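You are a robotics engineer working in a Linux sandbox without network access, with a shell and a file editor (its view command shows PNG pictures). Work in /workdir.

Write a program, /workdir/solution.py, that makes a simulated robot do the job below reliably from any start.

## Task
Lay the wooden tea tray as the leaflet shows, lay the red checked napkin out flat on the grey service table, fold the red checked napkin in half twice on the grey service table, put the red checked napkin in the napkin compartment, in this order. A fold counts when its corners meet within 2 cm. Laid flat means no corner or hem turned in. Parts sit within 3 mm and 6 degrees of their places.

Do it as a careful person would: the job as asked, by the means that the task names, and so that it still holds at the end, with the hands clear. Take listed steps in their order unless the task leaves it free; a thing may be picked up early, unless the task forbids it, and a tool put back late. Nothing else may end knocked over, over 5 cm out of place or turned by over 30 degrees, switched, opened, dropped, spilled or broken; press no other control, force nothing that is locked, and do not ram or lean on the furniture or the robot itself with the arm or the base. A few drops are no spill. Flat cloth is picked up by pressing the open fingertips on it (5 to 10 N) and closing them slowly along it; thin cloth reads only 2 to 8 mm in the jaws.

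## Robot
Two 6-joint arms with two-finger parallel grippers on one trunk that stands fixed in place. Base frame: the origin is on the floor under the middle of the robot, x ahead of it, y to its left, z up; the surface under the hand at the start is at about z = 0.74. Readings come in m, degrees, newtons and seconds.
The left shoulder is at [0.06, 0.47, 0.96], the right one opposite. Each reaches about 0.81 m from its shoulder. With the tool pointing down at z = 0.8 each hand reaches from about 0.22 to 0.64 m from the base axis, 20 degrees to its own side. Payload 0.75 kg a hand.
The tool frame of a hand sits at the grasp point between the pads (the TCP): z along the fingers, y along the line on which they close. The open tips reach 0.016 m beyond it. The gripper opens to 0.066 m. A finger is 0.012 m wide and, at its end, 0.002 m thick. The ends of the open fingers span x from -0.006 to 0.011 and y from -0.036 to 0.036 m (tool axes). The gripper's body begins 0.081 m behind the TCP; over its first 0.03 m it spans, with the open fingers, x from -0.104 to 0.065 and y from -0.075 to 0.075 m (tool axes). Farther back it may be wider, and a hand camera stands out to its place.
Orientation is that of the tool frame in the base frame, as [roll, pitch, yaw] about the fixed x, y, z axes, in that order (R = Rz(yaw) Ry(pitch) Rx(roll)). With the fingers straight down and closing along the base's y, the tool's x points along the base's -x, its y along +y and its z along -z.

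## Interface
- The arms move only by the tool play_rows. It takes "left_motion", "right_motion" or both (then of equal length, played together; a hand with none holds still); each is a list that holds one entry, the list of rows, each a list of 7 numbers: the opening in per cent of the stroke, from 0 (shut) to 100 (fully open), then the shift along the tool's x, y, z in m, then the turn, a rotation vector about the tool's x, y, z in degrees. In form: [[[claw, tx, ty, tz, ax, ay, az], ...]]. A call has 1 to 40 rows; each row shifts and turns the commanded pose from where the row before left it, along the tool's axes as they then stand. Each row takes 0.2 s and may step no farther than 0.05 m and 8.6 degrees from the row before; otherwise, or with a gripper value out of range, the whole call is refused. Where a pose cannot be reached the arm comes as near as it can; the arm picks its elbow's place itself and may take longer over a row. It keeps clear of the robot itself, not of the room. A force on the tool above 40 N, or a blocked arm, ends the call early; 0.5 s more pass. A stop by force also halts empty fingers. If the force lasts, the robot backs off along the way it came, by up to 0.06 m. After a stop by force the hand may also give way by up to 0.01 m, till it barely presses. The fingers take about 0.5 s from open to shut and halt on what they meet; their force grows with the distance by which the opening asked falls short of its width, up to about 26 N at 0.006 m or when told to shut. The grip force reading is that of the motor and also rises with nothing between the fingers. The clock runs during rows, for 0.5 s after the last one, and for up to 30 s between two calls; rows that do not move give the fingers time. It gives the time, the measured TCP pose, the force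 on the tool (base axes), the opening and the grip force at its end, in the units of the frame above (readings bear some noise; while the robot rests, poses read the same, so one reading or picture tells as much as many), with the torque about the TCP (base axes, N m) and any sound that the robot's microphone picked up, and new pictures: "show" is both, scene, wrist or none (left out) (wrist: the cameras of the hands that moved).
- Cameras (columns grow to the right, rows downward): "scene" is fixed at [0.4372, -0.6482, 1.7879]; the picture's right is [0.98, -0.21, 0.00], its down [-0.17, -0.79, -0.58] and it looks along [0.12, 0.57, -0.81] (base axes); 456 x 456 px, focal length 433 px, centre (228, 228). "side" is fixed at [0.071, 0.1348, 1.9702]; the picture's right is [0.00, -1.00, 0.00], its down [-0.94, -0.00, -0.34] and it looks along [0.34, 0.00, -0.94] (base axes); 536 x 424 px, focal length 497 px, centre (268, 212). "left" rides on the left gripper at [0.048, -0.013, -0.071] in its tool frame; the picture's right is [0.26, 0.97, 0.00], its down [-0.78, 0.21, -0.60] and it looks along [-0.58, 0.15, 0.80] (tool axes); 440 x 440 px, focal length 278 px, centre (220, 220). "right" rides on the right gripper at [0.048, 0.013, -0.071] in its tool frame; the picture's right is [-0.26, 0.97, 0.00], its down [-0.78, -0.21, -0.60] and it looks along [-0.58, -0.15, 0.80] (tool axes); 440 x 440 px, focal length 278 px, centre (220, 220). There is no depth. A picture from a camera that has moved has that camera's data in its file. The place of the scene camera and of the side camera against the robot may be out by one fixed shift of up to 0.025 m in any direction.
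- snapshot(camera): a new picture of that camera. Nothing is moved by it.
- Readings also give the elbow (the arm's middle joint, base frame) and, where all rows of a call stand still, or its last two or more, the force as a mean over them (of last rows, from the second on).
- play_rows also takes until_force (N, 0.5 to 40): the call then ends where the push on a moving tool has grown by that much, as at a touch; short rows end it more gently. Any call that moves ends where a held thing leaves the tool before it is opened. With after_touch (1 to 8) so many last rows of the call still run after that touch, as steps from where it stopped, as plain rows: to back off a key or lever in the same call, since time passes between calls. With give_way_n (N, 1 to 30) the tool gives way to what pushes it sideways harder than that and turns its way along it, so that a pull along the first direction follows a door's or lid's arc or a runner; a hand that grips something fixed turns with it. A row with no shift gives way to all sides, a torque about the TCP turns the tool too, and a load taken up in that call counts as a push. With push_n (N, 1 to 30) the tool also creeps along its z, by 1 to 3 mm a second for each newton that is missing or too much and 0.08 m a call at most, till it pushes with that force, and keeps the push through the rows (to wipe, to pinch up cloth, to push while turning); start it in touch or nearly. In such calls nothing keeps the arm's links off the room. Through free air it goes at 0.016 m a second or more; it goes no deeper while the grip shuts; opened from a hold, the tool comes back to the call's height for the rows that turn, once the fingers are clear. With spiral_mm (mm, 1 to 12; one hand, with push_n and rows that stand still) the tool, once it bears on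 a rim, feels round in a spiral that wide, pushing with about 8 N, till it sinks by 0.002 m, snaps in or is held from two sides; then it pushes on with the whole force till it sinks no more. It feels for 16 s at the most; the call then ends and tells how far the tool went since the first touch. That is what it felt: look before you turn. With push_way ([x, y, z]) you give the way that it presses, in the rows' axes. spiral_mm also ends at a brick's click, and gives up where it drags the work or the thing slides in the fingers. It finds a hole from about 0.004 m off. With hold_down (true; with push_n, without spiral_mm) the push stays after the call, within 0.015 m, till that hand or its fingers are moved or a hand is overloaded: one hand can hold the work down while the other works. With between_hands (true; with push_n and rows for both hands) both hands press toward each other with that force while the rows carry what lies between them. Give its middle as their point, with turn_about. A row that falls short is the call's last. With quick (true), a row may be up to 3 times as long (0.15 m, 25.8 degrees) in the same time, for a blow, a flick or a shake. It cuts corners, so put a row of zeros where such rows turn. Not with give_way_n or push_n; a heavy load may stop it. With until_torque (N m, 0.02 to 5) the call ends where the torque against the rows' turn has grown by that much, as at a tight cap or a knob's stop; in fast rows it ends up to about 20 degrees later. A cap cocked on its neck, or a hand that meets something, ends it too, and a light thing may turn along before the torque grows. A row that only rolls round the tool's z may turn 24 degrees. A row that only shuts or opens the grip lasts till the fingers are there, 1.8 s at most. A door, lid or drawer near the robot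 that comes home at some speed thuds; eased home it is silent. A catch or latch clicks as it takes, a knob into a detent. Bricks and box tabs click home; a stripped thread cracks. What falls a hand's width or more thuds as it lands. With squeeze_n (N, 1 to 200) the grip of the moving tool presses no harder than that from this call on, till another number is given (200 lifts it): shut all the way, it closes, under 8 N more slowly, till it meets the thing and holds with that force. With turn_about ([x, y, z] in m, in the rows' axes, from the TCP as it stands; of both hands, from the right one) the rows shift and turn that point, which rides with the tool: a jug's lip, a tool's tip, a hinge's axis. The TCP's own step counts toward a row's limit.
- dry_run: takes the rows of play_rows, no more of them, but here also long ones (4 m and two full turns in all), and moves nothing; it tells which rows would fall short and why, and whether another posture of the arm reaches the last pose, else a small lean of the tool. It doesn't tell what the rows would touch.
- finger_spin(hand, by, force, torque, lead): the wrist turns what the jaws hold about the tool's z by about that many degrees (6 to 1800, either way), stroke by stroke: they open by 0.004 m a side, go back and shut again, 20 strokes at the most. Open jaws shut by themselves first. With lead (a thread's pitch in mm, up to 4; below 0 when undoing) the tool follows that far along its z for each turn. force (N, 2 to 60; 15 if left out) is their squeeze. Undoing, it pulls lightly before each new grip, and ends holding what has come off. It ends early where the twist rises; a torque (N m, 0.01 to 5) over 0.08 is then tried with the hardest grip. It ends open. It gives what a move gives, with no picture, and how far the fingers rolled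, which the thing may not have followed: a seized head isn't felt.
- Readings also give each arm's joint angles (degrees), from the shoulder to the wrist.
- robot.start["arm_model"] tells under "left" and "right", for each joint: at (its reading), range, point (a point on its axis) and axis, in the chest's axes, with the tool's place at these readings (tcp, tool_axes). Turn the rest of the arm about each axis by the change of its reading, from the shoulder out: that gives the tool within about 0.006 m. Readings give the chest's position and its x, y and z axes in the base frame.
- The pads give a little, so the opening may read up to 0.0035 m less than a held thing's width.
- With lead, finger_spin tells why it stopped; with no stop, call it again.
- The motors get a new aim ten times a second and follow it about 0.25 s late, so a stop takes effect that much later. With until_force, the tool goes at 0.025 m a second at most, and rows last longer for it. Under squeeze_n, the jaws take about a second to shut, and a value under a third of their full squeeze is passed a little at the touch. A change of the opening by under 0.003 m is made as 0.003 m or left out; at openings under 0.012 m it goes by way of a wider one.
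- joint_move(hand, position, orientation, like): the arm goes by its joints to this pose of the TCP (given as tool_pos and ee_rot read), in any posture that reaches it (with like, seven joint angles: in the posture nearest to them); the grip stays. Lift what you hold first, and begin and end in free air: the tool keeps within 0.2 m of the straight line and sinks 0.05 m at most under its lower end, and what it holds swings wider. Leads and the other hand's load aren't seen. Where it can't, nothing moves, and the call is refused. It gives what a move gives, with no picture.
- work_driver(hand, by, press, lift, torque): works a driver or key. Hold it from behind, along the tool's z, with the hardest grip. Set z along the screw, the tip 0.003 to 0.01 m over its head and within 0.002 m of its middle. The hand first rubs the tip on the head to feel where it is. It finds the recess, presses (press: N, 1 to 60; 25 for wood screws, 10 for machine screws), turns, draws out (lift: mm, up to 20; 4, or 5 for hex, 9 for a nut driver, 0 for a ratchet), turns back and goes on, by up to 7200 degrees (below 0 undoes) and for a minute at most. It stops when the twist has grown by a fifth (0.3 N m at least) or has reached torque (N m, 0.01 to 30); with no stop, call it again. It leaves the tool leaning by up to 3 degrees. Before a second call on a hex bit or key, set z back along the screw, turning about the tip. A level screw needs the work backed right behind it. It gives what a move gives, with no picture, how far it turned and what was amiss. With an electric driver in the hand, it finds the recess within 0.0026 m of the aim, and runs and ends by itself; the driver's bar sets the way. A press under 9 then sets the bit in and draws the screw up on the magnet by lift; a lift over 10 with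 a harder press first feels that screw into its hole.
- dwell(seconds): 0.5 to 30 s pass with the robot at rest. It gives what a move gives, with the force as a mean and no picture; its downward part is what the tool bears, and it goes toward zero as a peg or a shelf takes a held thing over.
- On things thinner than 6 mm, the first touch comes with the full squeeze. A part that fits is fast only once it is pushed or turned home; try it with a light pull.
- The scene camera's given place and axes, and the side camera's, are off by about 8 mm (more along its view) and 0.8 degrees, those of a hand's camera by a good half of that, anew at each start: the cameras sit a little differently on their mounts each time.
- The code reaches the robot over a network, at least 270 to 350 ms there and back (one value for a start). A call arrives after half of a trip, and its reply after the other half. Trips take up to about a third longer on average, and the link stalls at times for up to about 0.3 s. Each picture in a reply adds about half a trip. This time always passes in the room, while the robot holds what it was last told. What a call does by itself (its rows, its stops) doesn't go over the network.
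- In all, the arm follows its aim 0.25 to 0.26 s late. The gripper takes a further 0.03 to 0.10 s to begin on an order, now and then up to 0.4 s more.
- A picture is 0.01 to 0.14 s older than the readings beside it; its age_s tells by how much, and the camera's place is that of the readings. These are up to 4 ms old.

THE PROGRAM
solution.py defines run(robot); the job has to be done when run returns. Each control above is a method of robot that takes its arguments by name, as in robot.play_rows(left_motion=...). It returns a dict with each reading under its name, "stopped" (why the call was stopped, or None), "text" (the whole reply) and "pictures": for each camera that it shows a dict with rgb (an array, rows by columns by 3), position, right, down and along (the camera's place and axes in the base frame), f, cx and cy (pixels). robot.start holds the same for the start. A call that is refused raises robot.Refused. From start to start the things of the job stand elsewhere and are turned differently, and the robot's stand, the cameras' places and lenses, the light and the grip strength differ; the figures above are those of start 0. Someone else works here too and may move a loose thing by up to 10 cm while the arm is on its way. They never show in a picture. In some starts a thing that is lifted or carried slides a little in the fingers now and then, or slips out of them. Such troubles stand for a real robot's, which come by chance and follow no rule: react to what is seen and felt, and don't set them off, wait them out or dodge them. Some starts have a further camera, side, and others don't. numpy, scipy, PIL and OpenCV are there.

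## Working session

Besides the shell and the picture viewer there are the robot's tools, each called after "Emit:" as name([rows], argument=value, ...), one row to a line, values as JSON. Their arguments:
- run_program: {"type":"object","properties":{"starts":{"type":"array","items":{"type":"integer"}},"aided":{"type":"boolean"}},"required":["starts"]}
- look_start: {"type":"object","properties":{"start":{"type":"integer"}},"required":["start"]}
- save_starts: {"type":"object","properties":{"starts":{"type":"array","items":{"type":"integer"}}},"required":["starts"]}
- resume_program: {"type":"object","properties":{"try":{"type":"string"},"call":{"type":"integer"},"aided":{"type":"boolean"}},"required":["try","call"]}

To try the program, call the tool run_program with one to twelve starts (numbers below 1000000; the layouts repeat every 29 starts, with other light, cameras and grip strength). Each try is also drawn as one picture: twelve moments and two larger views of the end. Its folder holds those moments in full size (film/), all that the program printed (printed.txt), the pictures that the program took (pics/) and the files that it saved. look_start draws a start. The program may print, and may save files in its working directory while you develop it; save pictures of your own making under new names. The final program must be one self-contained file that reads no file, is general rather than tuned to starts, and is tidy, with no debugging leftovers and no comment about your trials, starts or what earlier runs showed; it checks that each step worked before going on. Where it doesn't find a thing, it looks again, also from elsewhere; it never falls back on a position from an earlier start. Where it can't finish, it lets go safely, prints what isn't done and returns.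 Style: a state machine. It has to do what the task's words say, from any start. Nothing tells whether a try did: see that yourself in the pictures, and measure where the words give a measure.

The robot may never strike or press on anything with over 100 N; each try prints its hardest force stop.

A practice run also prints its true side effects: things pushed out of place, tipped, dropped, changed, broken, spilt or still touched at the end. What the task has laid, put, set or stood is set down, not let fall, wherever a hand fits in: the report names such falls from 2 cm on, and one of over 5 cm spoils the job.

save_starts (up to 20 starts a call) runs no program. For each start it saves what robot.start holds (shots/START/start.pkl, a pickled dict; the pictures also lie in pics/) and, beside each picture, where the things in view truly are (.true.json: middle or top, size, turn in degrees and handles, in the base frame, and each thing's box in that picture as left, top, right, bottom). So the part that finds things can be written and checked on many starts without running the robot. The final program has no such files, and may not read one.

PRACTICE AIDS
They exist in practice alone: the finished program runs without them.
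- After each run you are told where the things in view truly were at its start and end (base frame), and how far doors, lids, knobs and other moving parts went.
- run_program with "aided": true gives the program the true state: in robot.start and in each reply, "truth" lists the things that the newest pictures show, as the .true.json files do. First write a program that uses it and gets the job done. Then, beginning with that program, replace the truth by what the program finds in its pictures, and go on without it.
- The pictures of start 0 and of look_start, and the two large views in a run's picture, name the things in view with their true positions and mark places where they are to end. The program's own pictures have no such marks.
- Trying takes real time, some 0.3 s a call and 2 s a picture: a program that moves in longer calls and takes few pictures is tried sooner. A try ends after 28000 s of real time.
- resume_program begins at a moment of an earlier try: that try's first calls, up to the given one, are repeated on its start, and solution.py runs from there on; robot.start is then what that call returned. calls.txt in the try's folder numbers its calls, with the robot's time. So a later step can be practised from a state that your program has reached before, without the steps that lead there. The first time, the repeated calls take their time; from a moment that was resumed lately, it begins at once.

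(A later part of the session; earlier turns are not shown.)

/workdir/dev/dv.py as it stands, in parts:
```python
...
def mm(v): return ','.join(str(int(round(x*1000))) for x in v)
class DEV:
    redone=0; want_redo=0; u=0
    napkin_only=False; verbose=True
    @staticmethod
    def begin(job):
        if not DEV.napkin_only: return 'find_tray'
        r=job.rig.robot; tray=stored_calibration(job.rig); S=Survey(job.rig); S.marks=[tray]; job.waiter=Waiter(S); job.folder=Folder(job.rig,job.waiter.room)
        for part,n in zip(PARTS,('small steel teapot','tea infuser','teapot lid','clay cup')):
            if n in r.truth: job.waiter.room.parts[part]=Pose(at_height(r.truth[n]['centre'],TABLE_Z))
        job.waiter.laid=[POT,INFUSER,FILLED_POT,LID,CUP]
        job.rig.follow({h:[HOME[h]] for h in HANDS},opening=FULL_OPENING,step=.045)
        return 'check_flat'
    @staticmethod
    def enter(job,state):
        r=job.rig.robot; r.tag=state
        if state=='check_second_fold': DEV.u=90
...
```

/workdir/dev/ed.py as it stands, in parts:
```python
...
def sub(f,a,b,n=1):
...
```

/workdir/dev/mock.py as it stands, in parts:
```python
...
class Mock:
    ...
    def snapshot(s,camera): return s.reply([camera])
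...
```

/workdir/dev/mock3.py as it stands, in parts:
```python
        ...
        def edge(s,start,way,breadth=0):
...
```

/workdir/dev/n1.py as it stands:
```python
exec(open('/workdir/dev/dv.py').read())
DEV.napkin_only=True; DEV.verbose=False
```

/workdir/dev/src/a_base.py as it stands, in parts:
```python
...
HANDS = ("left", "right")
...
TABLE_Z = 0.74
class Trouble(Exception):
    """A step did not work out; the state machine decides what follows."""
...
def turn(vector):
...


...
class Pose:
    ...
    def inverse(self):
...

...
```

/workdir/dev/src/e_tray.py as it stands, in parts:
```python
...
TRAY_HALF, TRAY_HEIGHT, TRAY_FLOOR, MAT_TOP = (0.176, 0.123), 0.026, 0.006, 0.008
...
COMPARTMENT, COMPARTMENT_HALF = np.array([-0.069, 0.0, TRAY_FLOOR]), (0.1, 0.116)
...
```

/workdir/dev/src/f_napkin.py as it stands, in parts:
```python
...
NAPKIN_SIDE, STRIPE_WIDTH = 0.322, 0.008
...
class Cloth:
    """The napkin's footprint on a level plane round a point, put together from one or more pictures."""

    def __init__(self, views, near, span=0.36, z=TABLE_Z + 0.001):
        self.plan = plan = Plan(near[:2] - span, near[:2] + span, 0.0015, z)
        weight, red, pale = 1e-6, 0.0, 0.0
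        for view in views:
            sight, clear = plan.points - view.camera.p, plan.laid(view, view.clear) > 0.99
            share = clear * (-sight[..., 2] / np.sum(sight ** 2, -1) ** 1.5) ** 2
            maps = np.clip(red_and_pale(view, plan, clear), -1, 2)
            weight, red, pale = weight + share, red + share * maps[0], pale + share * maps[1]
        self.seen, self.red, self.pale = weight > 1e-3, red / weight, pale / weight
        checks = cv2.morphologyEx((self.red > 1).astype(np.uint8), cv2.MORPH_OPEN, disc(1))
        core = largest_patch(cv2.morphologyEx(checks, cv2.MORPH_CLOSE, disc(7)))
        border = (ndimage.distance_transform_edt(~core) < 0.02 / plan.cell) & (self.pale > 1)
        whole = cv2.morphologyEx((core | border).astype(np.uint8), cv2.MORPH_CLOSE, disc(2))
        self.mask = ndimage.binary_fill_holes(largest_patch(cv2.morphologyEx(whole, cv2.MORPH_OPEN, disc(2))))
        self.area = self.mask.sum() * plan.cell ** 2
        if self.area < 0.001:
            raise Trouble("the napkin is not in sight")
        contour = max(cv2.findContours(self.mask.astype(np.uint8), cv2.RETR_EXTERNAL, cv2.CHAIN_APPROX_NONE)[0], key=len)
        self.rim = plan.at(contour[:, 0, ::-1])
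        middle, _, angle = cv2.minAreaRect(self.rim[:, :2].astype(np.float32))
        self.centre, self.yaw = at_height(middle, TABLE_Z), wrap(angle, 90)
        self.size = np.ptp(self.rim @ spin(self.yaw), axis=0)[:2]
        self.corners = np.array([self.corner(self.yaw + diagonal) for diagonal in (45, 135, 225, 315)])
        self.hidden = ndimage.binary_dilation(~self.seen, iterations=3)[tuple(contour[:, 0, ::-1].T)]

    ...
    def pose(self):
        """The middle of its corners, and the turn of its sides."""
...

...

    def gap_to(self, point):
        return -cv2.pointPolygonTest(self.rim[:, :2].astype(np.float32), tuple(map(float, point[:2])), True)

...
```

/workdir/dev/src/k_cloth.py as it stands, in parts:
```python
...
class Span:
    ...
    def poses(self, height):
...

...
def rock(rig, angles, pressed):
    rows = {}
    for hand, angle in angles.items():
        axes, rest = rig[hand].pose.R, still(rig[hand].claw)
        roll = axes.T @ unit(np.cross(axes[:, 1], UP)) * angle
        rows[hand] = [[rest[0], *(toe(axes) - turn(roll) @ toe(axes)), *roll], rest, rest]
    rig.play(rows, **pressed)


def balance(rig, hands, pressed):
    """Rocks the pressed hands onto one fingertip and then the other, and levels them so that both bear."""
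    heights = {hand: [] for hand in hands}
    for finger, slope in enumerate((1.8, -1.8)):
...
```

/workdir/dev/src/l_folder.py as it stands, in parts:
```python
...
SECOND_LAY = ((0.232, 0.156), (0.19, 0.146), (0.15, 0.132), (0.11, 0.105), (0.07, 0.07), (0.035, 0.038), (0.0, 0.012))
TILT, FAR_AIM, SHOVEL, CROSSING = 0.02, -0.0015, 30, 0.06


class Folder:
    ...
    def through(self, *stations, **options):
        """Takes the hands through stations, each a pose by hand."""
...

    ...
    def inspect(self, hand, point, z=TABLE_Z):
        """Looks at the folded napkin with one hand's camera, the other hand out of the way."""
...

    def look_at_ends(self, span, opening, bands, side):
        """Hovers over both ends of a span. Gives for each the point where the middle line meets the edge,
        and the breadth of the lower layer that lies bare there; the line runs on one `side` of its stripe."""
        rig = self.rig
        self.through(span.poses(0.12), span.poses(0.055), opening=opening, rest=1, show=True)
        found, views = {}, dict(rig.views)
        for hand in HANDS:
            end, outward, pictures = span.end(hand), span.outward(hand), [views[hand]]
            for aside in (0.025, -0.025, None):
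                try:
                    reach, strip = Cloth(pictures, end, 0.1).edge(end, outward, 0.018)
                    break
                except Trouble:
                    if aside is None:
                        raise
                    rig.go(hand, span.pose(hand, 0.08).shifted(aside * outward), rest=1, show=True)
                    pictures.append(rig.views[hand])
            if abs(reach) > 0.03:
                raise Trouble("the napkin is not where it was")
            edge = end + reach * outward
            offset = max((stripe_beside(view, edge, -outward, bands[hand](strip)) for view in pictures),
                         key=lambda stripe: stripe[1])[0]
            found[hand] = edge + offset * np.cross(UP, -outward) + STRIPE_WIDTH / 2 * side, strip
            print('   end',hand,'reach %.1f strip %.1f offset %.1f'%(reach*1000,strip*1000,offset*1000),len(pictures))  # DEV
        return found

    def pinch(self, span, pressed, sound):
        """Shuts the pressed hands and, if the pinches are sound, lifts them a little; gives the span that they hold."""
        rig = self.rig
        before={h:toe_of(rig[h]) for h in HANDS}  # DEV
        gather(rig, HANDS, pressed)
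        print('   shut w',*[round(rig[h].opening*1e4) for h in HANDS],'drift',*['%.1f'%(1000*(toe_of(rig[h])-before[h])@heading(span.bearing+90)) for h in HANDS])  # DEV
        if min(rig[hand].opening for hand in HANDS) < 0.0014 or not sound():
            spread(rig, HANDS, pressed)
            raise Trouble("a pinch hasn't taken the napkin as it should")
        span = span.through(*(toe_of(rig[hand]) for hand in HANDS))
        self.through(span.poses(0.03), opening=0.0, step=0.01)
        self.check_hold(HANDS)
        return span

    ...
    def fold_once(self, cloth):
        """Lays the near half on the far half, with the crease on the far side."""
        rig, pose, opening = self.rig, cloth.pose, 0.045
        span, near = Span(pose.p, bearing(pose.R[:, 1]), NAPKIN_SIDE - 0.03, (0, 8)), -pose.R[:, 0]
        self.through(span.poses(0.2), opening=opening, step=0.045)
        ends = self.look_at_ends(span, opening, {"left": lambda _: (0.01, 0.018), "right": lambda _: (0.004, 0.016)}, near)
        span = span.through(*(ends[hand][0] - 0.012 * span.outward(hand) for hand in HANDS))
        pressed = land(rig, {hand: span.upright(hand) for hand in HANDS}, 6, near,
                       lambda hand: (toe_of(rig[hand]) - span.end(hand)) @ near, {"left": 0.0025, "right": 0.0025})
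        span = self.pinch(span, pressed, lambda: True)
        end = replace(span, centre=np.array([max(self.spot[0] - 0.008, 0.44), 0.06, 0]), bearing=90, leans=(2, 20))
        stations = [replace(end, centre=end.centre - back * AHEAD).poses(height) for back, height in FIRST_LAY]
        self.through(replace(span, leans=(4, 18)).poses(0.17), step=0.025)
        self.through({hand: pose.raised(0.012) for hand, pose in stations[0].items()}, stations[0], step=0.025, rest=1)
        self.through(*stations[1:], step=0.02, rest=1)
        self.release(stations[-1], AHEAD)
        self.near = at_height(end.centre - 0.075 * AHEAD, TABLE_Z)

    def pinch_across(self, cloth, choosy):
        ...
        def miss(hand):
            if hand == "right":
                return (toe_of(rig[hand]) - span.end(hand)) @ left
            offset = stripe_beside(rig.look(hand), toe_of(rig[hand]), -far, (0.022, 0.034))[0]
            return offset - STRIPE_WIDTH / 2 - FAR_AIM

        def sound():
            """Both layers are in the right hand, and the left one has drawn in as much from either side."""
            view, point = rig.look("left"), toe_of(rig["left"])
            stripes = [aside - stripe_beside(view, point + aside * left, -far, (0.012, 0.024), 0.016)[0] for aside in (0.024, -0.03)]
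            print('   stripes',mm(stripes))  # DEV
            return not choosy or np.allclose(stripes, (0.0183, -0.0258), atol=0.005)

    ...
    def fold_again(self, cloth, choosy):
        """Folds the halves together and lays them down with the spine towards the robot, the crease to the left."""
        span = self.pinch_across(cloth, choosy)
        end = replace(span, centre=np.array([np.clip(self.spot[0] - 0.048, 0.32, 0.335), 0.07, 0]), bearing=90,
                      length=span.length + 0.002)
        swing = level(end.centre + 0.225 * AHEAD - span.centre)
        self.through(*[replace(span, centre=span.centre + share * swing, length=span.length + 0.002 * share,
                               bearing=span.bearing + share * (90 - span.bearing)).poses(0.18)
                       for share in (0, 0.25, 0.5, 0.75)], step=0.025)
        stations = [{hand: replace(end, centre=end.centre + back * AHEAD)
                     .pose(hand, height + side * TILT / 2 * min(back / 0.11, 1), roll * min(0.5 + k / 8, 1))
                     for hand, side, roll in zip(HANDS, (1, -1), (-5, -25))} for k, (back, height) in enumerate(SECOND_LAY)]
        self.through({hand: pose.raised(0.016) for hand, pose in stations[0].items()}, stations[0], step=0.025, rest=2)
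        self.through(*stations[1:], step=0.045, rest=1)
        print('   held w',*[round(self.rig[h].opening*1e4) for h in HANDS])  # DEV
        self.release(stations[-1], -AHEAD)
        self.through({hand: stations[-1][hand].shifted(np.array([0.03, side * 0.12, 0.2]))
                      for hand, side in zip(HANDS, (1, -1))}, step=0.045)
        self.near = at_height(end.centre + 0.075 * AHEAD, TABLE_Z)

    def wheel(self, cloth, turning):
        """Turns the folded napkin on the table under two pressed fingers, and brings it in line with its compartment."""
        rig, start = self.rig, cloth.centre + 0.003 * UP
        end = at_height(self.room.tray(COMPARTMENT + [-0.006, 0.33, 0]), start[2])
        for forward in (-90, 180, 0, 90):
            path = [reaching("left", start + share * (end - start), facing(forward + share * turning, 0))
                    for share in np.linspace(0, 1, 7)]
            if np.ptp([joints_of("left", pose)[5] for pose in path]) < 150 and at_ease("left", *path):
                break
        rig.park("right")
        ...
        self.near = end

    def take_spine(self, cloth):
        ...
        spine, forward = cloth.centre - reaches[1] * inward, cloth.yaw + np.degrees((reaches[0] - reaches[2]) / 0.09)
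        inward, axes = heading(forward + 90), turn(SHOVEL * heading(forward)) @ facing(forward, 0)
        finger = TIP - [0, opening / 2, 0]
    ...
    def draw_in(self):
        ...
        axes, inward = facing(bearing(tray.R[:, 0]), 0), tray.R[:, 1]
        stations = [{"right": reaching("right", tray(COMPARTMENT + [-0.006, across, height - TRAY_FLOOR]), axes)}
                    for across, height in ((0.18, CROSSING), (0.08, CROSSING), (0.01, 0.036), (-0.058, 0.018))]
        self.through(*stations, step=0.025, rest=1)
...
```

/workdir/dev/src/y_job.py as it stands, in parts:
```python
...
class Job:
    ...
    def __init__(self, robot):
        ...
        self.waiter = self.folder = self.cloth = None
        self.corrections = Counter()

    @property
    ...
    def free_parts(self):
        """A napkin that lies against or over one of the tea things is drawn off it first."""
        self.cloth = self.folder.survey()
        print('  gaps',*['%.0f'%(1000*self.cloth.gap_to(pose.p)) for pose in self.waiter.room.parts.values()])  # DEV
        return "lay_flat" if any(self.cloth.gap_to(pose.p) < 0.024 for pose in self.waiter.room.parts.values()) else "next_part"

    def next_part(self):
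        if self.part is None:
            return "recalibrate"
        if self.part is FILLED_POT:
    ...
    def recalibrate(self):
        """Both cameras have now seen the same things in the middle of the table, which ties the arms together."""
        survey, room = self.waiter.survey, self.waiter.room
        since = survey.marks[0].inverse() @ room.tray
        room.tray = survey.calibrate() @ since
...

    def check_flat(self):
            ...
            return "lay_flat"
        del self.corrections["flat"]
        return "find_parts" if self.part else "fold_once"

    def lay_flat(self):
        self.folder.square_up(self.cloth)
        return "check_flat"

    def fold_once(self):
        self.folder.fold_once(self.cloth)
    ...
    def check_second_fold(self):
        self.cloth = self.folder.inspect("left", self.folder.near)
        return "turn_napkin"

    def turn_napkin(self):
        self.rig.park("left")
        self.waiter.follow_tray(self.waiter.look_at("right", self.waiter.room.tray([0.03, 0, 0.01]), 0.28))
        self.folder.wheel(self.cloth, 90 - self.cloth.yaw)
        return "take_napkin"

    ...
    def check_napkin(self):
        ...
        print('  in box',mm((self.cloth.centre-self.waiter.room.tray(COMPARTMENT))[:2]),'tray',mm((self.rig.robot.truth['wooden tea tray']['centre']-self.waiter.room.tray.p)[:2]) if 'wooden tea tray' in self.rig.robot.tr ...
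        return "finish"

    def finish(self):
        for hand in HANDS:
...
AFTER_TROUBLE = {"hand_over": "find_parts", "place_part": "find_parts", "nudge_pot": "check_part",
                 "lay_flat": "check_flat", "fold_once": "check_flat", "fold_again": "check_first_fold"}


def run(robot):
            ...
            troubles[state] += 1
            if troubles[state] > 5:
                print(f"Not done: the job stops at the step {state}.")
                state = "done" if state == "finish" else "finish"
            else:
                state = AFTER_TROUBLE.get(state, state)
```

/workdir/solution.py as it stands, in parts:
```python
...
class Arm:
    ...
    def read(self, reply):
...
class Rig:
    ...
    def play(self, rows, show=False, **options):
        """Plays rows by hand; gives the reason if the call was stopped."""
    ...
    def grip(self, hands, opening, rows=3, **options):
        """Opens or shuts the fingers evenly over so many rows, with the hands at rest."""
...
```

```bash
cd /workdir/dev; cat src/j_tea.py src/e_tray.py
```

```text
# ---------------------------------------------------------------- moving the tea things

SEARCH_SPOTS = ((0.34, 0.32), (0.6, 0.34), (0.42, 0.5), (0.62, 0.48), (0.36, 0.08))


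class Waiter:
    """Finds, carries and sets down the tea things, and keeps track of where they stand."""

    def __init__(self, survey):
        self.rig, self.survey, self.room = survey.rig, survey, Room(survey.marks[0], {})
        self.laid, self.marks = [], {}

    def look_from(self, hand, pose):
        self.rig.travel(hand, pose, opening=FULL_OPENING, rest=1, show=True)
        return self.rig.views[hand]

    def look_at(self, hand, target, distance, roll=0):
        return self.look_from(hand, best_viewpoint(self.rig[hand], self.room, target, distance, roll))

    def spot(self, hand, part, near, span, **options):
        """Seeks a part in the hand's latest picture; sure finds on the table also serve the calibration."""
        view = self.rig.views[hand]
        certainty, fit = spot_part(view, part, near, span, **options)
        if certainty > 1.3 and fit.pose.p[1] > self.room.tray.p[1] + TRAY_HALF[1] and span < 0.05:
            if part not in self.marks or norm(level(self.survey.marks[self.marks[part]].p - fit.pose.p)) > 0.012:
                self.marks[part] = self.survey.new_mark(fit.pose)
            self.survey.note(hand, view, fit, self.marks[part])
        return certainty, fit.pose

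    def note_parts(self, hand, near, span):
        """Notes the loose parts that the hand's latest picture shows on the table; gives those that it found."""
        found = {}
        for part in PARTS:
            if part not in self.laid:
                certainty, pose = self.spot(hand, part, at_height(near, TABLE_Z), span, rises=(-0.009, 0.0, 0.009))
                if certainty > 1.08 and all(norm(level(pose.p - self.place_of(other).p)) > 0.04 for other in self.laid):
                    found[part] = Pose(pose.p, self.room.parts.get(part, pose).R)
        self.room.parts.update(found)
        return found

    def search(self, wanted):
        """Looks over the table from one place after another until these parts are found; gives those that are not."""
        missing = set(wanted)
        spots = [("left", spot) for spot in SEARCH_SPOTS] + [("right", self.room.tray([0.05, 0.05, 0]))]
        for roll, (hand, spot) in product((0, 90), spots):
            if missing:
                self.rig.park(OTHER[hand])
                self.look_at(hand, at_height(spot, TABLE_Z + 0.03), 0.33, roll)
                missing -= set(self.note_parts(hand, spot, 0.22))
        for part in missing:
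            self.room.parts.pop(part, None)
        return missing

    def locate(self, hand, part):
        """Looks at a part from close above, the pot from as many sides as it takes to be sure of its handle."""
        sightings = []
        for roll in (0, 60, -60, 120):
            last = self.room.parts[part]
            view = self.look_at(hand, last([0, 0, part.height]), 0.21, roll)
            if part in PARTS and norm(level(last.p - self.place_of(part).p)) > 0.02:
                self.note_parts(hand, last.p, 0.2)
            certainty, pose = self.spot(hand, part, self.room.parts[part].p, 0.03)
            if certainty > 1.0:
                sightings = [seen for seen in sightings if norm(seen[1].p - pose.p) < 0.006] + [(view, pose)]
                pose, lead = turn_pot(sightings) if part.grip_aside else (pose, np.inf)
                self.room.parts[part] = pose
                if lead > 5:
                    return pose
        raise Trouble(f"the {part.name} is not where it was")

    def reach_for(self, hand, part, goal, keep_turn):
        """Brings the open hand close over a part that still stands there; gives its pose and the grips for it."""
        for _ in range(3):
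            source = self.locate(hand, part)
            beside = self.room.without(part, *([FILLED_POT] if part is LID else []), *([POT] if part is INFUSER else []))
            cost, take, put = plan_grip(hand, part, source, goal, beside, keep_turn)
            if cost > 25:
                raise Trouble(f"the {hand} hand can't take the {part.name} there")
            self.look_from(hand, Pose(source([0, 0, part.height]) - take.R @ (TIP + [0, 0, 0.04]), take.R))
            certainty, pose = self.spot(hand, part, source.p, 0.007, rises=(-0.002, 0.002))
            print('   near',part.name,'%.2f'%certainty,np.round((pose.p-source.p)*1000,1),'cost %.1f'%cost)  # DEV
            if certainty > (0.7 if take.R[2, 2] > -0.9 else 1.0) and norm(pose.p - source.p) < 0.008:
                return Pose(pose.p, source.R), take.shifted(pose.p - source.p), put
        raise Trouble(f"the {part.name} doesn't stay where it is")

    def take(self, hand, part, source, take):
        """Grips a part and lifts it a little; gives its pose in the tool frame."""
        rig, arm = self.rig, self.rig[hand]
        above = source.p[2] + part.height + 0.008 - take(TIP)[2]
        rig.go(hand, take.raised(above + 0.012), take.raised(above + 0.004), opening=part.opening, step=0.015, rest=1)
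        rig.settle({hand: take.raised(above)}, 0.0015, 2)
        stopped = rig.go(hand, take, step=0.008, rest=1)
        if not stopped:
            rig.settle({hand: take}, 0.0015, 1)
        print('   take',np.round((arm.pose(TIP)-take(TIP))*1000,1),stopped)  # DEV
        self.marks.pop(part, None)
        if stopped or norm((arm.pose(TIP) - take(TIP)) * [1, 1, 0.5 if part is POT else 1]) > 0.0055:
            raise Trouble(f"the hand doesn't get down round the {part.name}")
        rig.grip([hand], min(part.width + 0.005, part.opening), 2)
        rig.grip([hand], 0.0, 1)
        held = arm.pose.inverse() @ source
        held.p[1] = take.inverse()(source.p)[1]
        self.room.parts[part] = source
        self.carry(hand, part, held, [take.raised(0.008), take.raised(0.018)], 0.01)
        return self.in_hand(hand, part, held, 0.006)

    def carry(self, hand, part, held, route, step):
        """Follows a route with a part in the hand, and makes sure that it is still there."""
        arm = self.rig[hand]
        stopped = self.rig.go(hand, *route, step=step, rest=1, show=True)
        if stopped or abs(arm.opening - part.width) > 0.007:
            self.room.parts[part] = upright(Pose(at_height((arm.pose @ held).p, TABLE_Z), (arm.pose @ held).R))
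            raise Trouble(f"the {part.name} is not in the hand ({stopped})")

    def in_hand(self, hand, part, held, span):
        """The held part's pose in the tool frame, as the latest picture shows it. A finger hides the pot's mouth."""
        view, tool = self.rig.views[hand], self.rig[hand].pose
        expected = tool @ held
        if part.grip_aside:
            print('   held w%.1f'%(self.rig[hand].opening*1000))  # DEV
            return held
        for rises in ((-0.004, 0.0), (-0.02, -0.016, -0.012, -0.008)):
            fit = fit_part(view, part, Pose(spot_part(view, part, expected.p, span, rises)[1].pose.p, expected.R), 2.0)
            if fit.support > 0.7:
                break
        pose = fit.pose if fit.support > 0.7 else expected
        print('   held w%.1f'%(self.rig[hand].opening*1000),'%.2f %.2f'%(fit.support,fit.seen),np.round((fit.pose.p-expected.p)*1000,1),np.round(turn_vector(pose.R@expected.R.T),1))  # DEV
        return tool.inverse() @ pose

    def line_up(self, hand, part, put):
        """Brings a held part in line close over its place, coming down all the while."""
        arm = self.rig[hand]
        for height in (0.008, 0.005, 0.003, 0.002, 0.001, 0.0005, 0.0, 0.0):
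            self.rig.go(hand, put.raised(part.entry + height), step=0.012, rest=1)
            print('   low',np.round((arm.pose(TIP)-put(TIP))*1000,1))  # DEV
            if height < 0.0025 and norm(level(arm.pose(TIP) - put(TIP))) < 0.0007:
                return

    def let_go(self, hand, part):
        arm = self.rig[hand]
        self.rig.grip([hand], min(part.width + 0.016, FULL_OPENING), 1)
        self.rig.go(hand, arm.pose.raised(part.height - part.grip_height + 0.02), step=0.012)

    def move(self, hand, part, goal, precise):
        """Takes a part from where it stands to a goal; if precise, in line to a millimetre and turned as the goal."""
        rig, keep_turn = self.rig, precise and bool(part.grip_aside)
        rig.robot.tag=f'{hand} {part.name.split()[-1]} reach'  # DEV
        source, take, put = self.reach_for(hand, part, goal, keep_turn)
        goal = goal if keep_turn else Pose(goal.p, put.R @ take.R.T @ source.R)
        rig.robot.tag=f'{hand} {part.name.split()[-1]} take'  # DEV
        held = self.take(hand, part, source, take)
        rig.robot.tag=f'{hand} {part.name.split()[-1]} carry'  # DEV
        if norm(level(goal.p - source.p)) > 0.02:
            self.carry(hand, part, held, low_route(hand, part, held, rig[hand].pose, put, self.room.without(part)), 0.025)
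            held = self.in_hand(hand, part, held, 0.004)
        rig.robot.tag=f'{hand} {part.name.split()[-1]} set'  # DEV
        put = goal @ held.inverse()
        rig.robot.note(held=(held.p,held.R),goal=(goal.p,goal.R))  # DEV
        if precise:
            self.line_up(hand, part, put)
        if precise and part is INFUSER:
            rig.go(hand, put.raised(self.room.parts[POT].p[2] + POT.height + 0.004 - put(TIP)[2]), step=0.006, rest=1)
        elif not precise:
            rig.go(hand, put.raised(-0.001), step=0.006, rest=1)
        print('   set',np.round((rig[hand].pose(TIP)-put(TIP))*1000,1),rig[hand].force)  # DEV
        self.room.parts[part] = goal
        self.let_go(hand, part)

    def nudge(self, point, way, stroke):
        """Pushes with one finger of the right hand, by closing the jaws, until its end has come along a way to a point."""
        rig, width = self.rig, 0.02
        options = [facing(bearing(way) + side, lean) for lean in (0, 12, -12) for side in (90, -90)]
        pose = min((Pose(point + width / 2 * way - axes @ TIP, axes) for axes in options),
                   key=lambda tried: awkwardness("right", tried, width, Room(self.room.tray, {})) + 100 * tried.R[2, 2])
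        rig.travel("right", pose.raised(0.03), opening=width + 2 * stroke + 0.008)
        rig.go("right", pose.raised(0.012), pose.raised(0.003), step=0.008, rest=1)
        rig.settle({"right": pose}, 0.0008, 3)
        rig.grip(["right"], width, 2)
        print('   nudge',np.round((rig['right'].pose(TIP)-pose(TIP))*1000,1),np.round(way,2),rig['right'].opening)  # DEV
        rig.grip(["right"], width + 0.01, 1)
        rig.go("right", pose.raised(0.03), step=0.012)

    def nudge_pot(self, part):
        """Turns the pot by its handle or shifts it by its collar, whichever is farther off."""
        pose, goal = self.room.parts[part], self.place_of(part)
        twist, shift = turn_vector(goal.R @ pose.R.T)[2], level(goal.p - pose.p)
        self.rig.robot.tag='nudge'  # DEV
        if abs(twist) / 6 > norm(shift) / 0.003:
            turned, way = Pose(pose.p, goal.R), np.sign(twist) * goal.R[:, 1]
            self.nudge(turned([0.057, 0, 0.052]) - 0.005 * way, way, min(0.001 * abs(twist), 0.018))
        else:
            stroke, way = min(norm(shift), 0.012), unit(shift)
            self.nudge(pose.p + (stroke - POT.rings[2][0] - 0.001) * way + 0.0762 * UP, way, stroke)

    def hand_over(self, part):
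        """Sets a part where both hands reach it, and looks at it there."""
        middle = np.array([max(self.room.tray.p[0] - 0.08, 0.32), 0.01, TABLE_Z + 0.001])
        spots = [middle + [dx, dy, 0] for dx, dy in ((0, 0), (0.05, 0), (-0.03, 0.03), (0.04, 0.05))]
        spot = min(spots, key=lambda point: self.room.without(part).rise(point[None], np.array([0.09])))
        self.move("left", part, Pose(spot), precise=False)
        self.look_at("left", spot + part.height * UP, 0.17)
        self.spot("left", part, spot, 0.015)

    def place_of(self, part):
        """The infuser and the lid go where the pot stands."""
        pot = self.room.parts.get(FILLED_POT) or self.room.parts.get(POT)
        if part in (INFUSER, LID) and POT in self.laid:
            return pot.shifted(part.place - POT.place)
        return self.room.tray @ Pose(part.place, spin(HANDLE_BEARING))

    def follow_tray(self, view):
        """Takes over the tray's pose if a picture plainly shows it elsewhere; tells whether that is far off."""
        known = self.room.tray
        fit = fit_tray(view, known, (6, 4, 3, 2))
        if fit.support < 0.45:
            view = self.look_at("right", known([0.03, 0, 0.01]), 0.33)
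            guesses = [known, spot_tray(view, known.p, 0.25, bearing(known.R[:, 0]) + np.arange(-40, 41, 4))]
            fit = max((fit_tray(view, guess) for guess in guesses), key=lambda tried: tried.support)
        mats = np.array([LARGE_MAT, SMALL_MAT])
        print('  tray %.2f'%fit.support,np.round((fit.pose(mats)-known(mats))*1000,1).tolist())  # DEV
        if fit.support > 0.5 and np.abs(fit.pose(mats) - known(mats))[:, :2].max() > 0.0015:
            self.room.tray = upright(Pose(at_height(fit.pose.p, TABLE_Z), fit.pose.R))
            for part in set(self.laid) & set(self.room.parts):
                self.room.parts[part] = self.room.tray @ known.inverse() @ self.room.parts[part]
        return norm(self.room.tray(mats) - known(mats)) > 0.01

    def miss_of(self, part):
        """Looks at a part on the tray; gives how far it is from its place, as a share of what is allowed."""
        self.rig.robot.tag=f'check {part.name.split()[-1]}'  # DEV
        for _ in range(3):
            view = self.look_at("right", self.place_of(part)([0, 0, part.height]), 0.14 if part is LID else 0.18)
            if part in (INFUSER, LID) or not self.follow_tray(view):
                break
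        goal = self.place_of(part)
        if part is LID:
            fit = fit_outline(view, lambda _: circles(LID), goal, [0.003] * 3 + [4, 4, 0], (4, 3, 2, 2))
            certainty = fit.support / 0.6
        else:
            certainty, fit = spot_part(view, part, goal.p, 0.02, (0.0,))
        top = part.rings[0][1] * UP
        foot = view.on_plane(view.project(fit.pose.p + top), (goal.p + top)[2]) - top
        pose = turn_pot([(view, Pose(foot, goal.R))], 30)[0] if part.grip_aside else Pose(foot, goal.R)
        rise, twist = fit.pose.p[2] - goal.p[2], turn_vector(pose.R @ goal.R.T)[2]
        print('  check',part.name,'%.2f'%certainty,np.round((foot-goal.p)[:2]*1000,1),'rise %.1f twist %.1f'%(rise*1000,twist),np.round(turn_vector(fit.pose.R@goal.R.T)[:2],1) if part is LID else '')  # DEV
        if certainty < 0.9:
            return np.inf
        self.room.parts[part] = pose
        if part is INFUSER:
            return abs(rise - 0.0008) / 0.0025
        if part is LID:
            return max(norm(foot - goal.p) / 0.004, abs(rise) / 0.0018)
        return max(norm(foot - goal.p) / 0.003, abs(twist) / 6)


# ---------------------------------------------------------------- the tray, and calibration on it

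TRAY_HALF, TRAY_HEIGHT, TRAY_FLOOR, MAT_TOP = (0.176, 0.123), 0.026, 0.006, 0.008
LARGE_MAT, SMALL_MAT = np.array([0.103, -0.036, MAT_TOP]), np.array([0.103, 0.074, MAT_TOP])
MAT_RADII = (0.046, 0.031)
COMPARTMENT, COMPARTMENT_HALF = np.array([-0.069, 0.0, TRAY_FLOOR]), (0.1, 0.116)


class Plan:
    """A grid on a level plane onto which pictures are laid flat; rows run along x, columns along y."""

    def __init__(self, low, high, cell, z=TABLE_Z):
        self.low, self.cell = at_height(low, z), cell
        counts = np.round((np.array(high[:2]) - low[:2]) / cell).astype(int)
        self.points = self.at(np.moveaxis(np.indices(counts), 0, -1))

    def at(self, cells):
        cells = np.asarray(cells, float)
        return self.low + self.cell * np.concatenate([cells, 0 * cells[..., :1]], -1)

    def cells(self, points):
        return (np.asarray(points) - self.low)[..., :2] / self.cell

    def laid(self, view, image):
        return sample(image, view.project(self.points)).astype(np.float32)


def tray_outline(pose, view):
    eye = pose.inverse()(view.camera.p)
    outline = (ring(MAT_RADII[0], MAT_TOP, -1, GREEN, LARGE_MAT) + ring(MAT_RADII[1], MAT_TOP, -1, GREEN, SMALL_MAT, 40))
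    for axis in (0, 1):
        for side in (1, -1):
            out, half_side = side * np.eye(3)[axis], TRAY_HALF[1 - axis] * np.eye(3)[1 - axis]
            middle = out * TRAY_HALF[axis] + UP * (0.0 if eye @ out > TRAY_HALF[axis] else TRAY_HEIGHT)
            outline += segment(middle - half_side, middle + half_side, out, -1, WARM, 30)
    return outline


def spot_tray(view, near, span, yaws=range(-180, 180, 5)):
    """The tray's rough pose in one picture: two green discs on a wooden oblong."""
    plan = Plan(near[:2] - span - 0.22, near[:2] + span + 0.22, 0.005, TABLE_Z + MAT_TOP)
    green = plan.laid(view, np.clip(view.channels[GREEN] / 0.3, -1, 1) * view.clear)
    local = Plan(np.array([-0.22, -0.22]), np.array([0.225, 0.225]), plan.cell).points * [1, 1, 0]
    best = (-np.inf, None)
    for yaw in yaws:
        points = local @ spin(yaw)
        on_mat = sum(np.linalg.norm((points - mat)[..., :2], axis=-1) < radius
                     for mat, radius in zip((LARGE_MAT, SMALL_MAT), MAT_RADII))
        beyond = np.max(np.abs(points[..., :2]) - TRAY_HALF, -1)
        pattern = 5.0 * on_mat - 1.0 * (beyond < 0) + 1.0 * (np.abs(beyond - 0.0125) < 0.0125)
        match = cv2.matchTemplate(green, pattern.astype(np.float32), cv2.TM_CCORR)
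        cell = np.unravel_index(np.argmax(match), match.shape)
        if match[cell] > best[0]:
            best = match[cell], Pose(at_height(plan.at(cell) + 0.22, TABLE_Z), spin(yaw))
    return best[1]


def fit_tray(view, start, reaches=(16, 12, 8, 6, 4, 3, 2)):
    return fit_outline(view, lambda pose: tray_outline(pose, view), start, [0.015] * 3 + [4] * 3, reaches)


class Survey:
    """Sightings of things at rest, and the calibration of the arms that explains them all. Mark 0 is the tray."""

    def __init__(self, rig):
        self.rig, self.marks, self.sightings = rig, [], []

    def new_mark(self, pose):
        self.marks.append(upright(Pose(at_height(pose.p, TABLE_Z), pose.R)))
        return len(self.marks) - 1

    def note(self, hand, view, fit, mark):
        self.sightings.append((hand, joints_of(hand, self.rig[hand].reading), view, fit, mark))

    def calibrate(self):
        """Finds the joint offsets of the arms and the places of the marks; gives the tray's pose."""
        rig, spread = self.rig, np.array([1.0, 1.0, 1.0, 3.0, 2.0, 2.0, 0.006, 0.006, 0.006])
        usual = np.array([[0.3, 0.1, 0.8], [0.5, 0.15, 0.8], [0.3, 0.45, 0.8], [0.5, 0.4, 0.8]])
        usual = [(hand, point, joints_of(hand, Pose(point, DOWN)))
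                 for hand, side in zip(HANDS, (1, -1)) for point in usual * [1, side, 1]]

        def applied(x):
            for hand, values in zip(HANDS, x[:18].reshape(2, 9) * spread):
                rig[hand].offsets, rig[hand].shift = values[:6], values[6:]
            marks = [mark.shifted(level(0.01 * move)) for mark, move in zip(self.marks, x[19:].reshape(-1, 2))]
            return [Pose(marks[0].p, spin(x[18]) @ marks[0].R)] + marks[1:]

        def misses(x):
            marks, found = applied(x), [x[:18], 0.1 * x[18:]]
            for hand, joints, view, fit, mark in self.sightings:
                view.camera = rig[hand].pose_at(joints) @ rig[hand].mount
                miss = np.sum((view.project(marks[mark](fit.points)) - fit.edges) * fit.normal, 1)
                found.append(miss * (5 if mark else 10) / np.sqrt(len(miss)))
            return np.concatenate(found + [(rig[hand].pose_at(joints).p - point) / 0.006 for hand, point, joints in usual])

        known = [np.r_[rig[hand].offsets, rig[hand].shift] / spread for hand in HANDS]
        self.marks = applied(least_squares(misses, np.concatenate(known + [np.zeros(1 + 2 * len(self.marks))]), max_nfev=6).x)
        return self.marks[0]


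def aimed_at(arm, target, distance, lean, roll):
    """The tool pose that shows a point above the fingers in the hand's picture."""
    axes = hand_axes(arm.hand, target, lean, roll)
    pose = Pose(target - axes @ arm.mount(distance * unit(np.array([0.0, -0.27, 1.0]))), axes)
    return pose.raised(max(TABLE_Z + 0.135 - pose.p[2], 0.0))


def viewpoint(arm, target, distance, lean=0, roll=0):
    """The same, leaning as much more as the arm's reach demands; None if that doesn't help."""
    poses = (aimed_at(arm, target, distance, tried, roll) for tried in range(lean, 70, 3))
    return next((pose for pose in poses if within_reach(arm.hand, pose)), None)
```

```bash
cd /workdir/dev; python3 - <<'E'
from ed import sub
sub('f_napkin.py','''    """The napkin's footprint on a level plane round a point, put together from one or more pictures."""

    def __init__(self, views, near, span=0.36, z=TABLE_Z + 0.001):''','''    """The napkin's footprint on a level plane round a point, put together from one or more pictures.

    What is pale counts as its hem up to a given distance from the red checks.
    """

    def __init__(self, views, near, span=0.36, z=TABLE_Z + 0.001, hem=0.02):''')
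sub('f_napkin.py','(~core) < 0.02 / plan.cell)','(~core) < hem / plan.cell)')
sub('f_napkin.py','''    def gap_to(self, point):''','''    def is_folded(self, times):
        """Whether it has the area and the outline of the napkin folded in half so many times."""
        ideal = NAPKIN_SIDE / np.array([2, times])
        return self.area < 1.2 * ideal.prod() and np.abs(np.sort(self.size) - ideal - 0.005).max() < 0.025

    def gap_to(self, point):''')
sub('l_folder.py','''TILT, FAR_AIM, SHOVEL, CROSSING = 0.02, -0.0015, 30, 0.06
''','''SECOND_LAY_TILT = {"left": 0.02, "right": -0.01}    # so that the loose corners land before the crease does
SECOND_LAY_ROLL = {"left": -5, "right": -25}
SHOVEL_TILT = 30
''')
sub('l_folder.py','def look_at_ends(self, span, opening, bands, side):','def look_at_ends(self, span, opening, bands, side, hemless=None):')
sub('l_folder.py','''                    reach, strip = Cloth(pictures, end, 0.1).edge(end, outward, 0.018)''','''                    reach, strip = Cloth(pictures, end, 0.1, hem=0.02 * (hand != hemless)).edge(end, outward, 0.018)''')
sub('l_folder.py','if abs(reach) > 0.03:','if abs(reach - 0.01) > 0.035:')
sub('l_folder.py','''        ends = self.look_at_ends(span, opening, {"left": lambda _: (0.01, 0.018), "right": lambda _: (0.004, 0.016)}, near)''','''        ends = self.look_at_ends(span, opening, {"left": lambda _: (0.01, 0.018), "right": lambda _: (0.004, 0.016)},
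                                 near, hemless="right")''')
sub('l_folder.py','STRIPE_WIDTH / 2 - FAR_AIM','STRIPE_WIDTH / 2 + 0.0015')
sub('l_folder.py','''            """Both layers are in the right hand, and the left one has drawn in as much from either side."""''','''            """The left hand has drawn in as much cloth from either side."""''')
sub('l_folder.py','''                     .pose(hand, height + side * TILT / 2 * min(back / 0.11, 1), roll * min(0.5 + k / 8, 1))
                     for hand, side, roll in zip(HANDS, (1, -1), (-5, -25))} for k, (back, height) in enumerate(SECOND_LAY)]''','''                     .pose(hand, height + SECOND_LAY_TILT[hand] * min(back / 0.11, 1), SECOND_LAY_ROLL[hand] * min(0.5 + k / 8, 1))
                     for hand in HANDS} for k, (back, height) in enumerate(SECOND_LAY)]''')
sub('l_folder.py','turn(SHOVEL * heading','turn(SHOVEL_TILT * heading')
sub('l_folder.py','COMPARTMENT + [-0.006, 0.33, 0]','COMPARTMENT + [0, 0.33, 0]')
sub('l_folder.py','''COMPARTMENT + [-0.006, across, height - TRAY_FLOOR]), axes)}
                    for across, height in ((0.18, CROSSING), (0.08, CROSSING),''','''COMPARTMENT + [0, across, height - TRAY_FLOOR]), axes)}
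                    for across, height in ((0.18, 0.06), (0.08, 0.06),''')
sub('l_folder.py','''        self.through(span.poses(0.03), opening=0.0, step=0.01)
''','''        self.through(span.poses(0.03), opening=0.0, step=0.01)
        DEV.lifted(self,span)  # DEV
''')
sub('k_cloth.py','''    rig.play(rows, **pressed)


def spread''','''    rig.play(rows, **pressed)
    if max(rig[hand].opening for hand in hands) > 0.0055:
        rig.grip(hands, 0.0, 2, **pressed)


def spread''')
sub('y_job.py','''        self.cloth = self.folder.survey()
        return "fold_again"
''','''        self.cloth = self.folder.survey()
        if self.cloth.area > 0.85 * NAPKIN_SIDE ** 2:
            return "check_flat"
        if not self.cloth.is_folded(1):
            raise Trouble("the napkin doesn't lie folded in half")
        return "fold_again"
''')
sub('y_job.py','''        self.cloth = self.folder.inspect("left", self.folder.near)
        return "turn_napkin"
''','''        self.cloth = self.folder.inspect("left", self.folder.near)
        if self.cloth.is_folded(1):
            return "check_first_fold"
        if not self.cloth.is_folded(2):
            raise Trouble("the napkin doesn't lie folded twice")
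        self.steps_done = 3
        return "turn_napkin"
''')
sub('y_job.py','''        return "finish"

    def finish(self):''','''        beyond = np.abs(self.waiter.room.tray.inverse()(self.cloth.rim) - COMPARTMENT)[:, :2] - COMPARTMENT_HALF
        print('  beyond',mm(beyond.max(0)),'folded',self.cloth.is_folded(2))  # DEV
        if beyond.min(0)[1] > 0:
            return "take_napkin"
        if beyond.max() > 0.02 or not self.cloth.is_folded(2):
            raise Trouble("the napkin doesn't lie folded in its compartment")
        self.steps_done = 4
        return "finish"

    def finish(self):''')
sub('y_job.py','''        del self.corrections["flat"]
        return "find_parts" if self.part else "fold_once"
''','''        del self.corrections["flat"]
        if self.part:
            return "find_parts"
        if self.cloth.area < 0.9 * NAPKIN_SIDE ** 2:
            raise Trouble("the napkin doesn't lie flat")
        self.steps_done = 2
        return "fold_once"
''')
sub('y_job.py','''        survey, room = self.waiter.survey, self.waiter.room
''','''        self.steps_done = 1
        survey, room = self.waiter.survey, self.waiter.room
''')
sub('y_job.py','''        self.corrections = Counter()
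''','''        self.corrections, self.steps_done = Counter(), 0
''')
sub('y_job.py','''                 "lay_flat": "check_flat", "fold_once": "check_flat", "fold_again": "check_first_fold"}
''','''                 "lay_flat": "check_flat", "fold_once": "check_first_fold", "fold_again": "check_first_fold",
                 "turn_napkin": "check_second_fold", "stow_napkin": "check_napkin"}
STEPS = ("lay the tea tray", "lay the napkin out flat", "fold the napkin twice", "put the napkin in its compartment")
''')
sub('y_job.py','''            if troubles[state] > 5:
                print(f"Not done: the job stops at the step {state}.")
                state = "done" if state == "finish" else "finish"
            else:
                state = AFTER_TROUBLE.get(state, state)
''','''            if troubles[state] > (2 if state.startswith("check") else 5):
                state = "done" if state == "finish" else "finish"
            else:
                state = AFTER_TROUBLE.get(state, state)
    print("Not done: " + "; ".join(STEPS[job.steps_done:]) if job.steps_done < len(STEPS) else "Done.")
''')
s=open('dv.py').read()
s=s.replace('''    @staticmethod
    def redo(span):''','''    @staticmethod
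    def lifted(f,span):
        if span.length<.2: t=f.rig.robot.tag; f.rig.robot.tag='lift2'; f.rig.robot.snapshot(camera='right'); f.rig.robot.tag=t
    @staticmethod
    def redo(span):''')
open('dv.py','w').write(s)
open('f1.py','w').write("exec(open('/workdir/dev/dv.py').read())\nDEV.napkin_only=False; DEV.verbose=True\n")
E
python3 build.py dev n1.py; python3 mock3.py 8 5 2>&1 | tail -4; tail -5 /tmp/mock/out8.txt; python3 build.py dev f1.py; python3 mock2.py 3 2>&1 | tail -5
```

```text
1982 lines
Done. | real 2
start 8 calls 108 time 218.79999999999998 cpu 2
Done. | real 2
start 5 calls 114 time 227.59999999999997 cpu 2
   spine w 20
  saw1 c 319,-305 yaw 0 size 168,168 sides 168,168,168,168 area 0.272 hid 0.00 | T c 433,80 top 5 open 1.0 sides 323,323,323,323
  in box 0,0 tray 0,0
  beyond -16,-32 folded True
Done.
1982 lines
Not done: fold the napkin twice; put the napkin in its compartment | real 85
start 3 calls 562 time 1174.4 cpu 85
```

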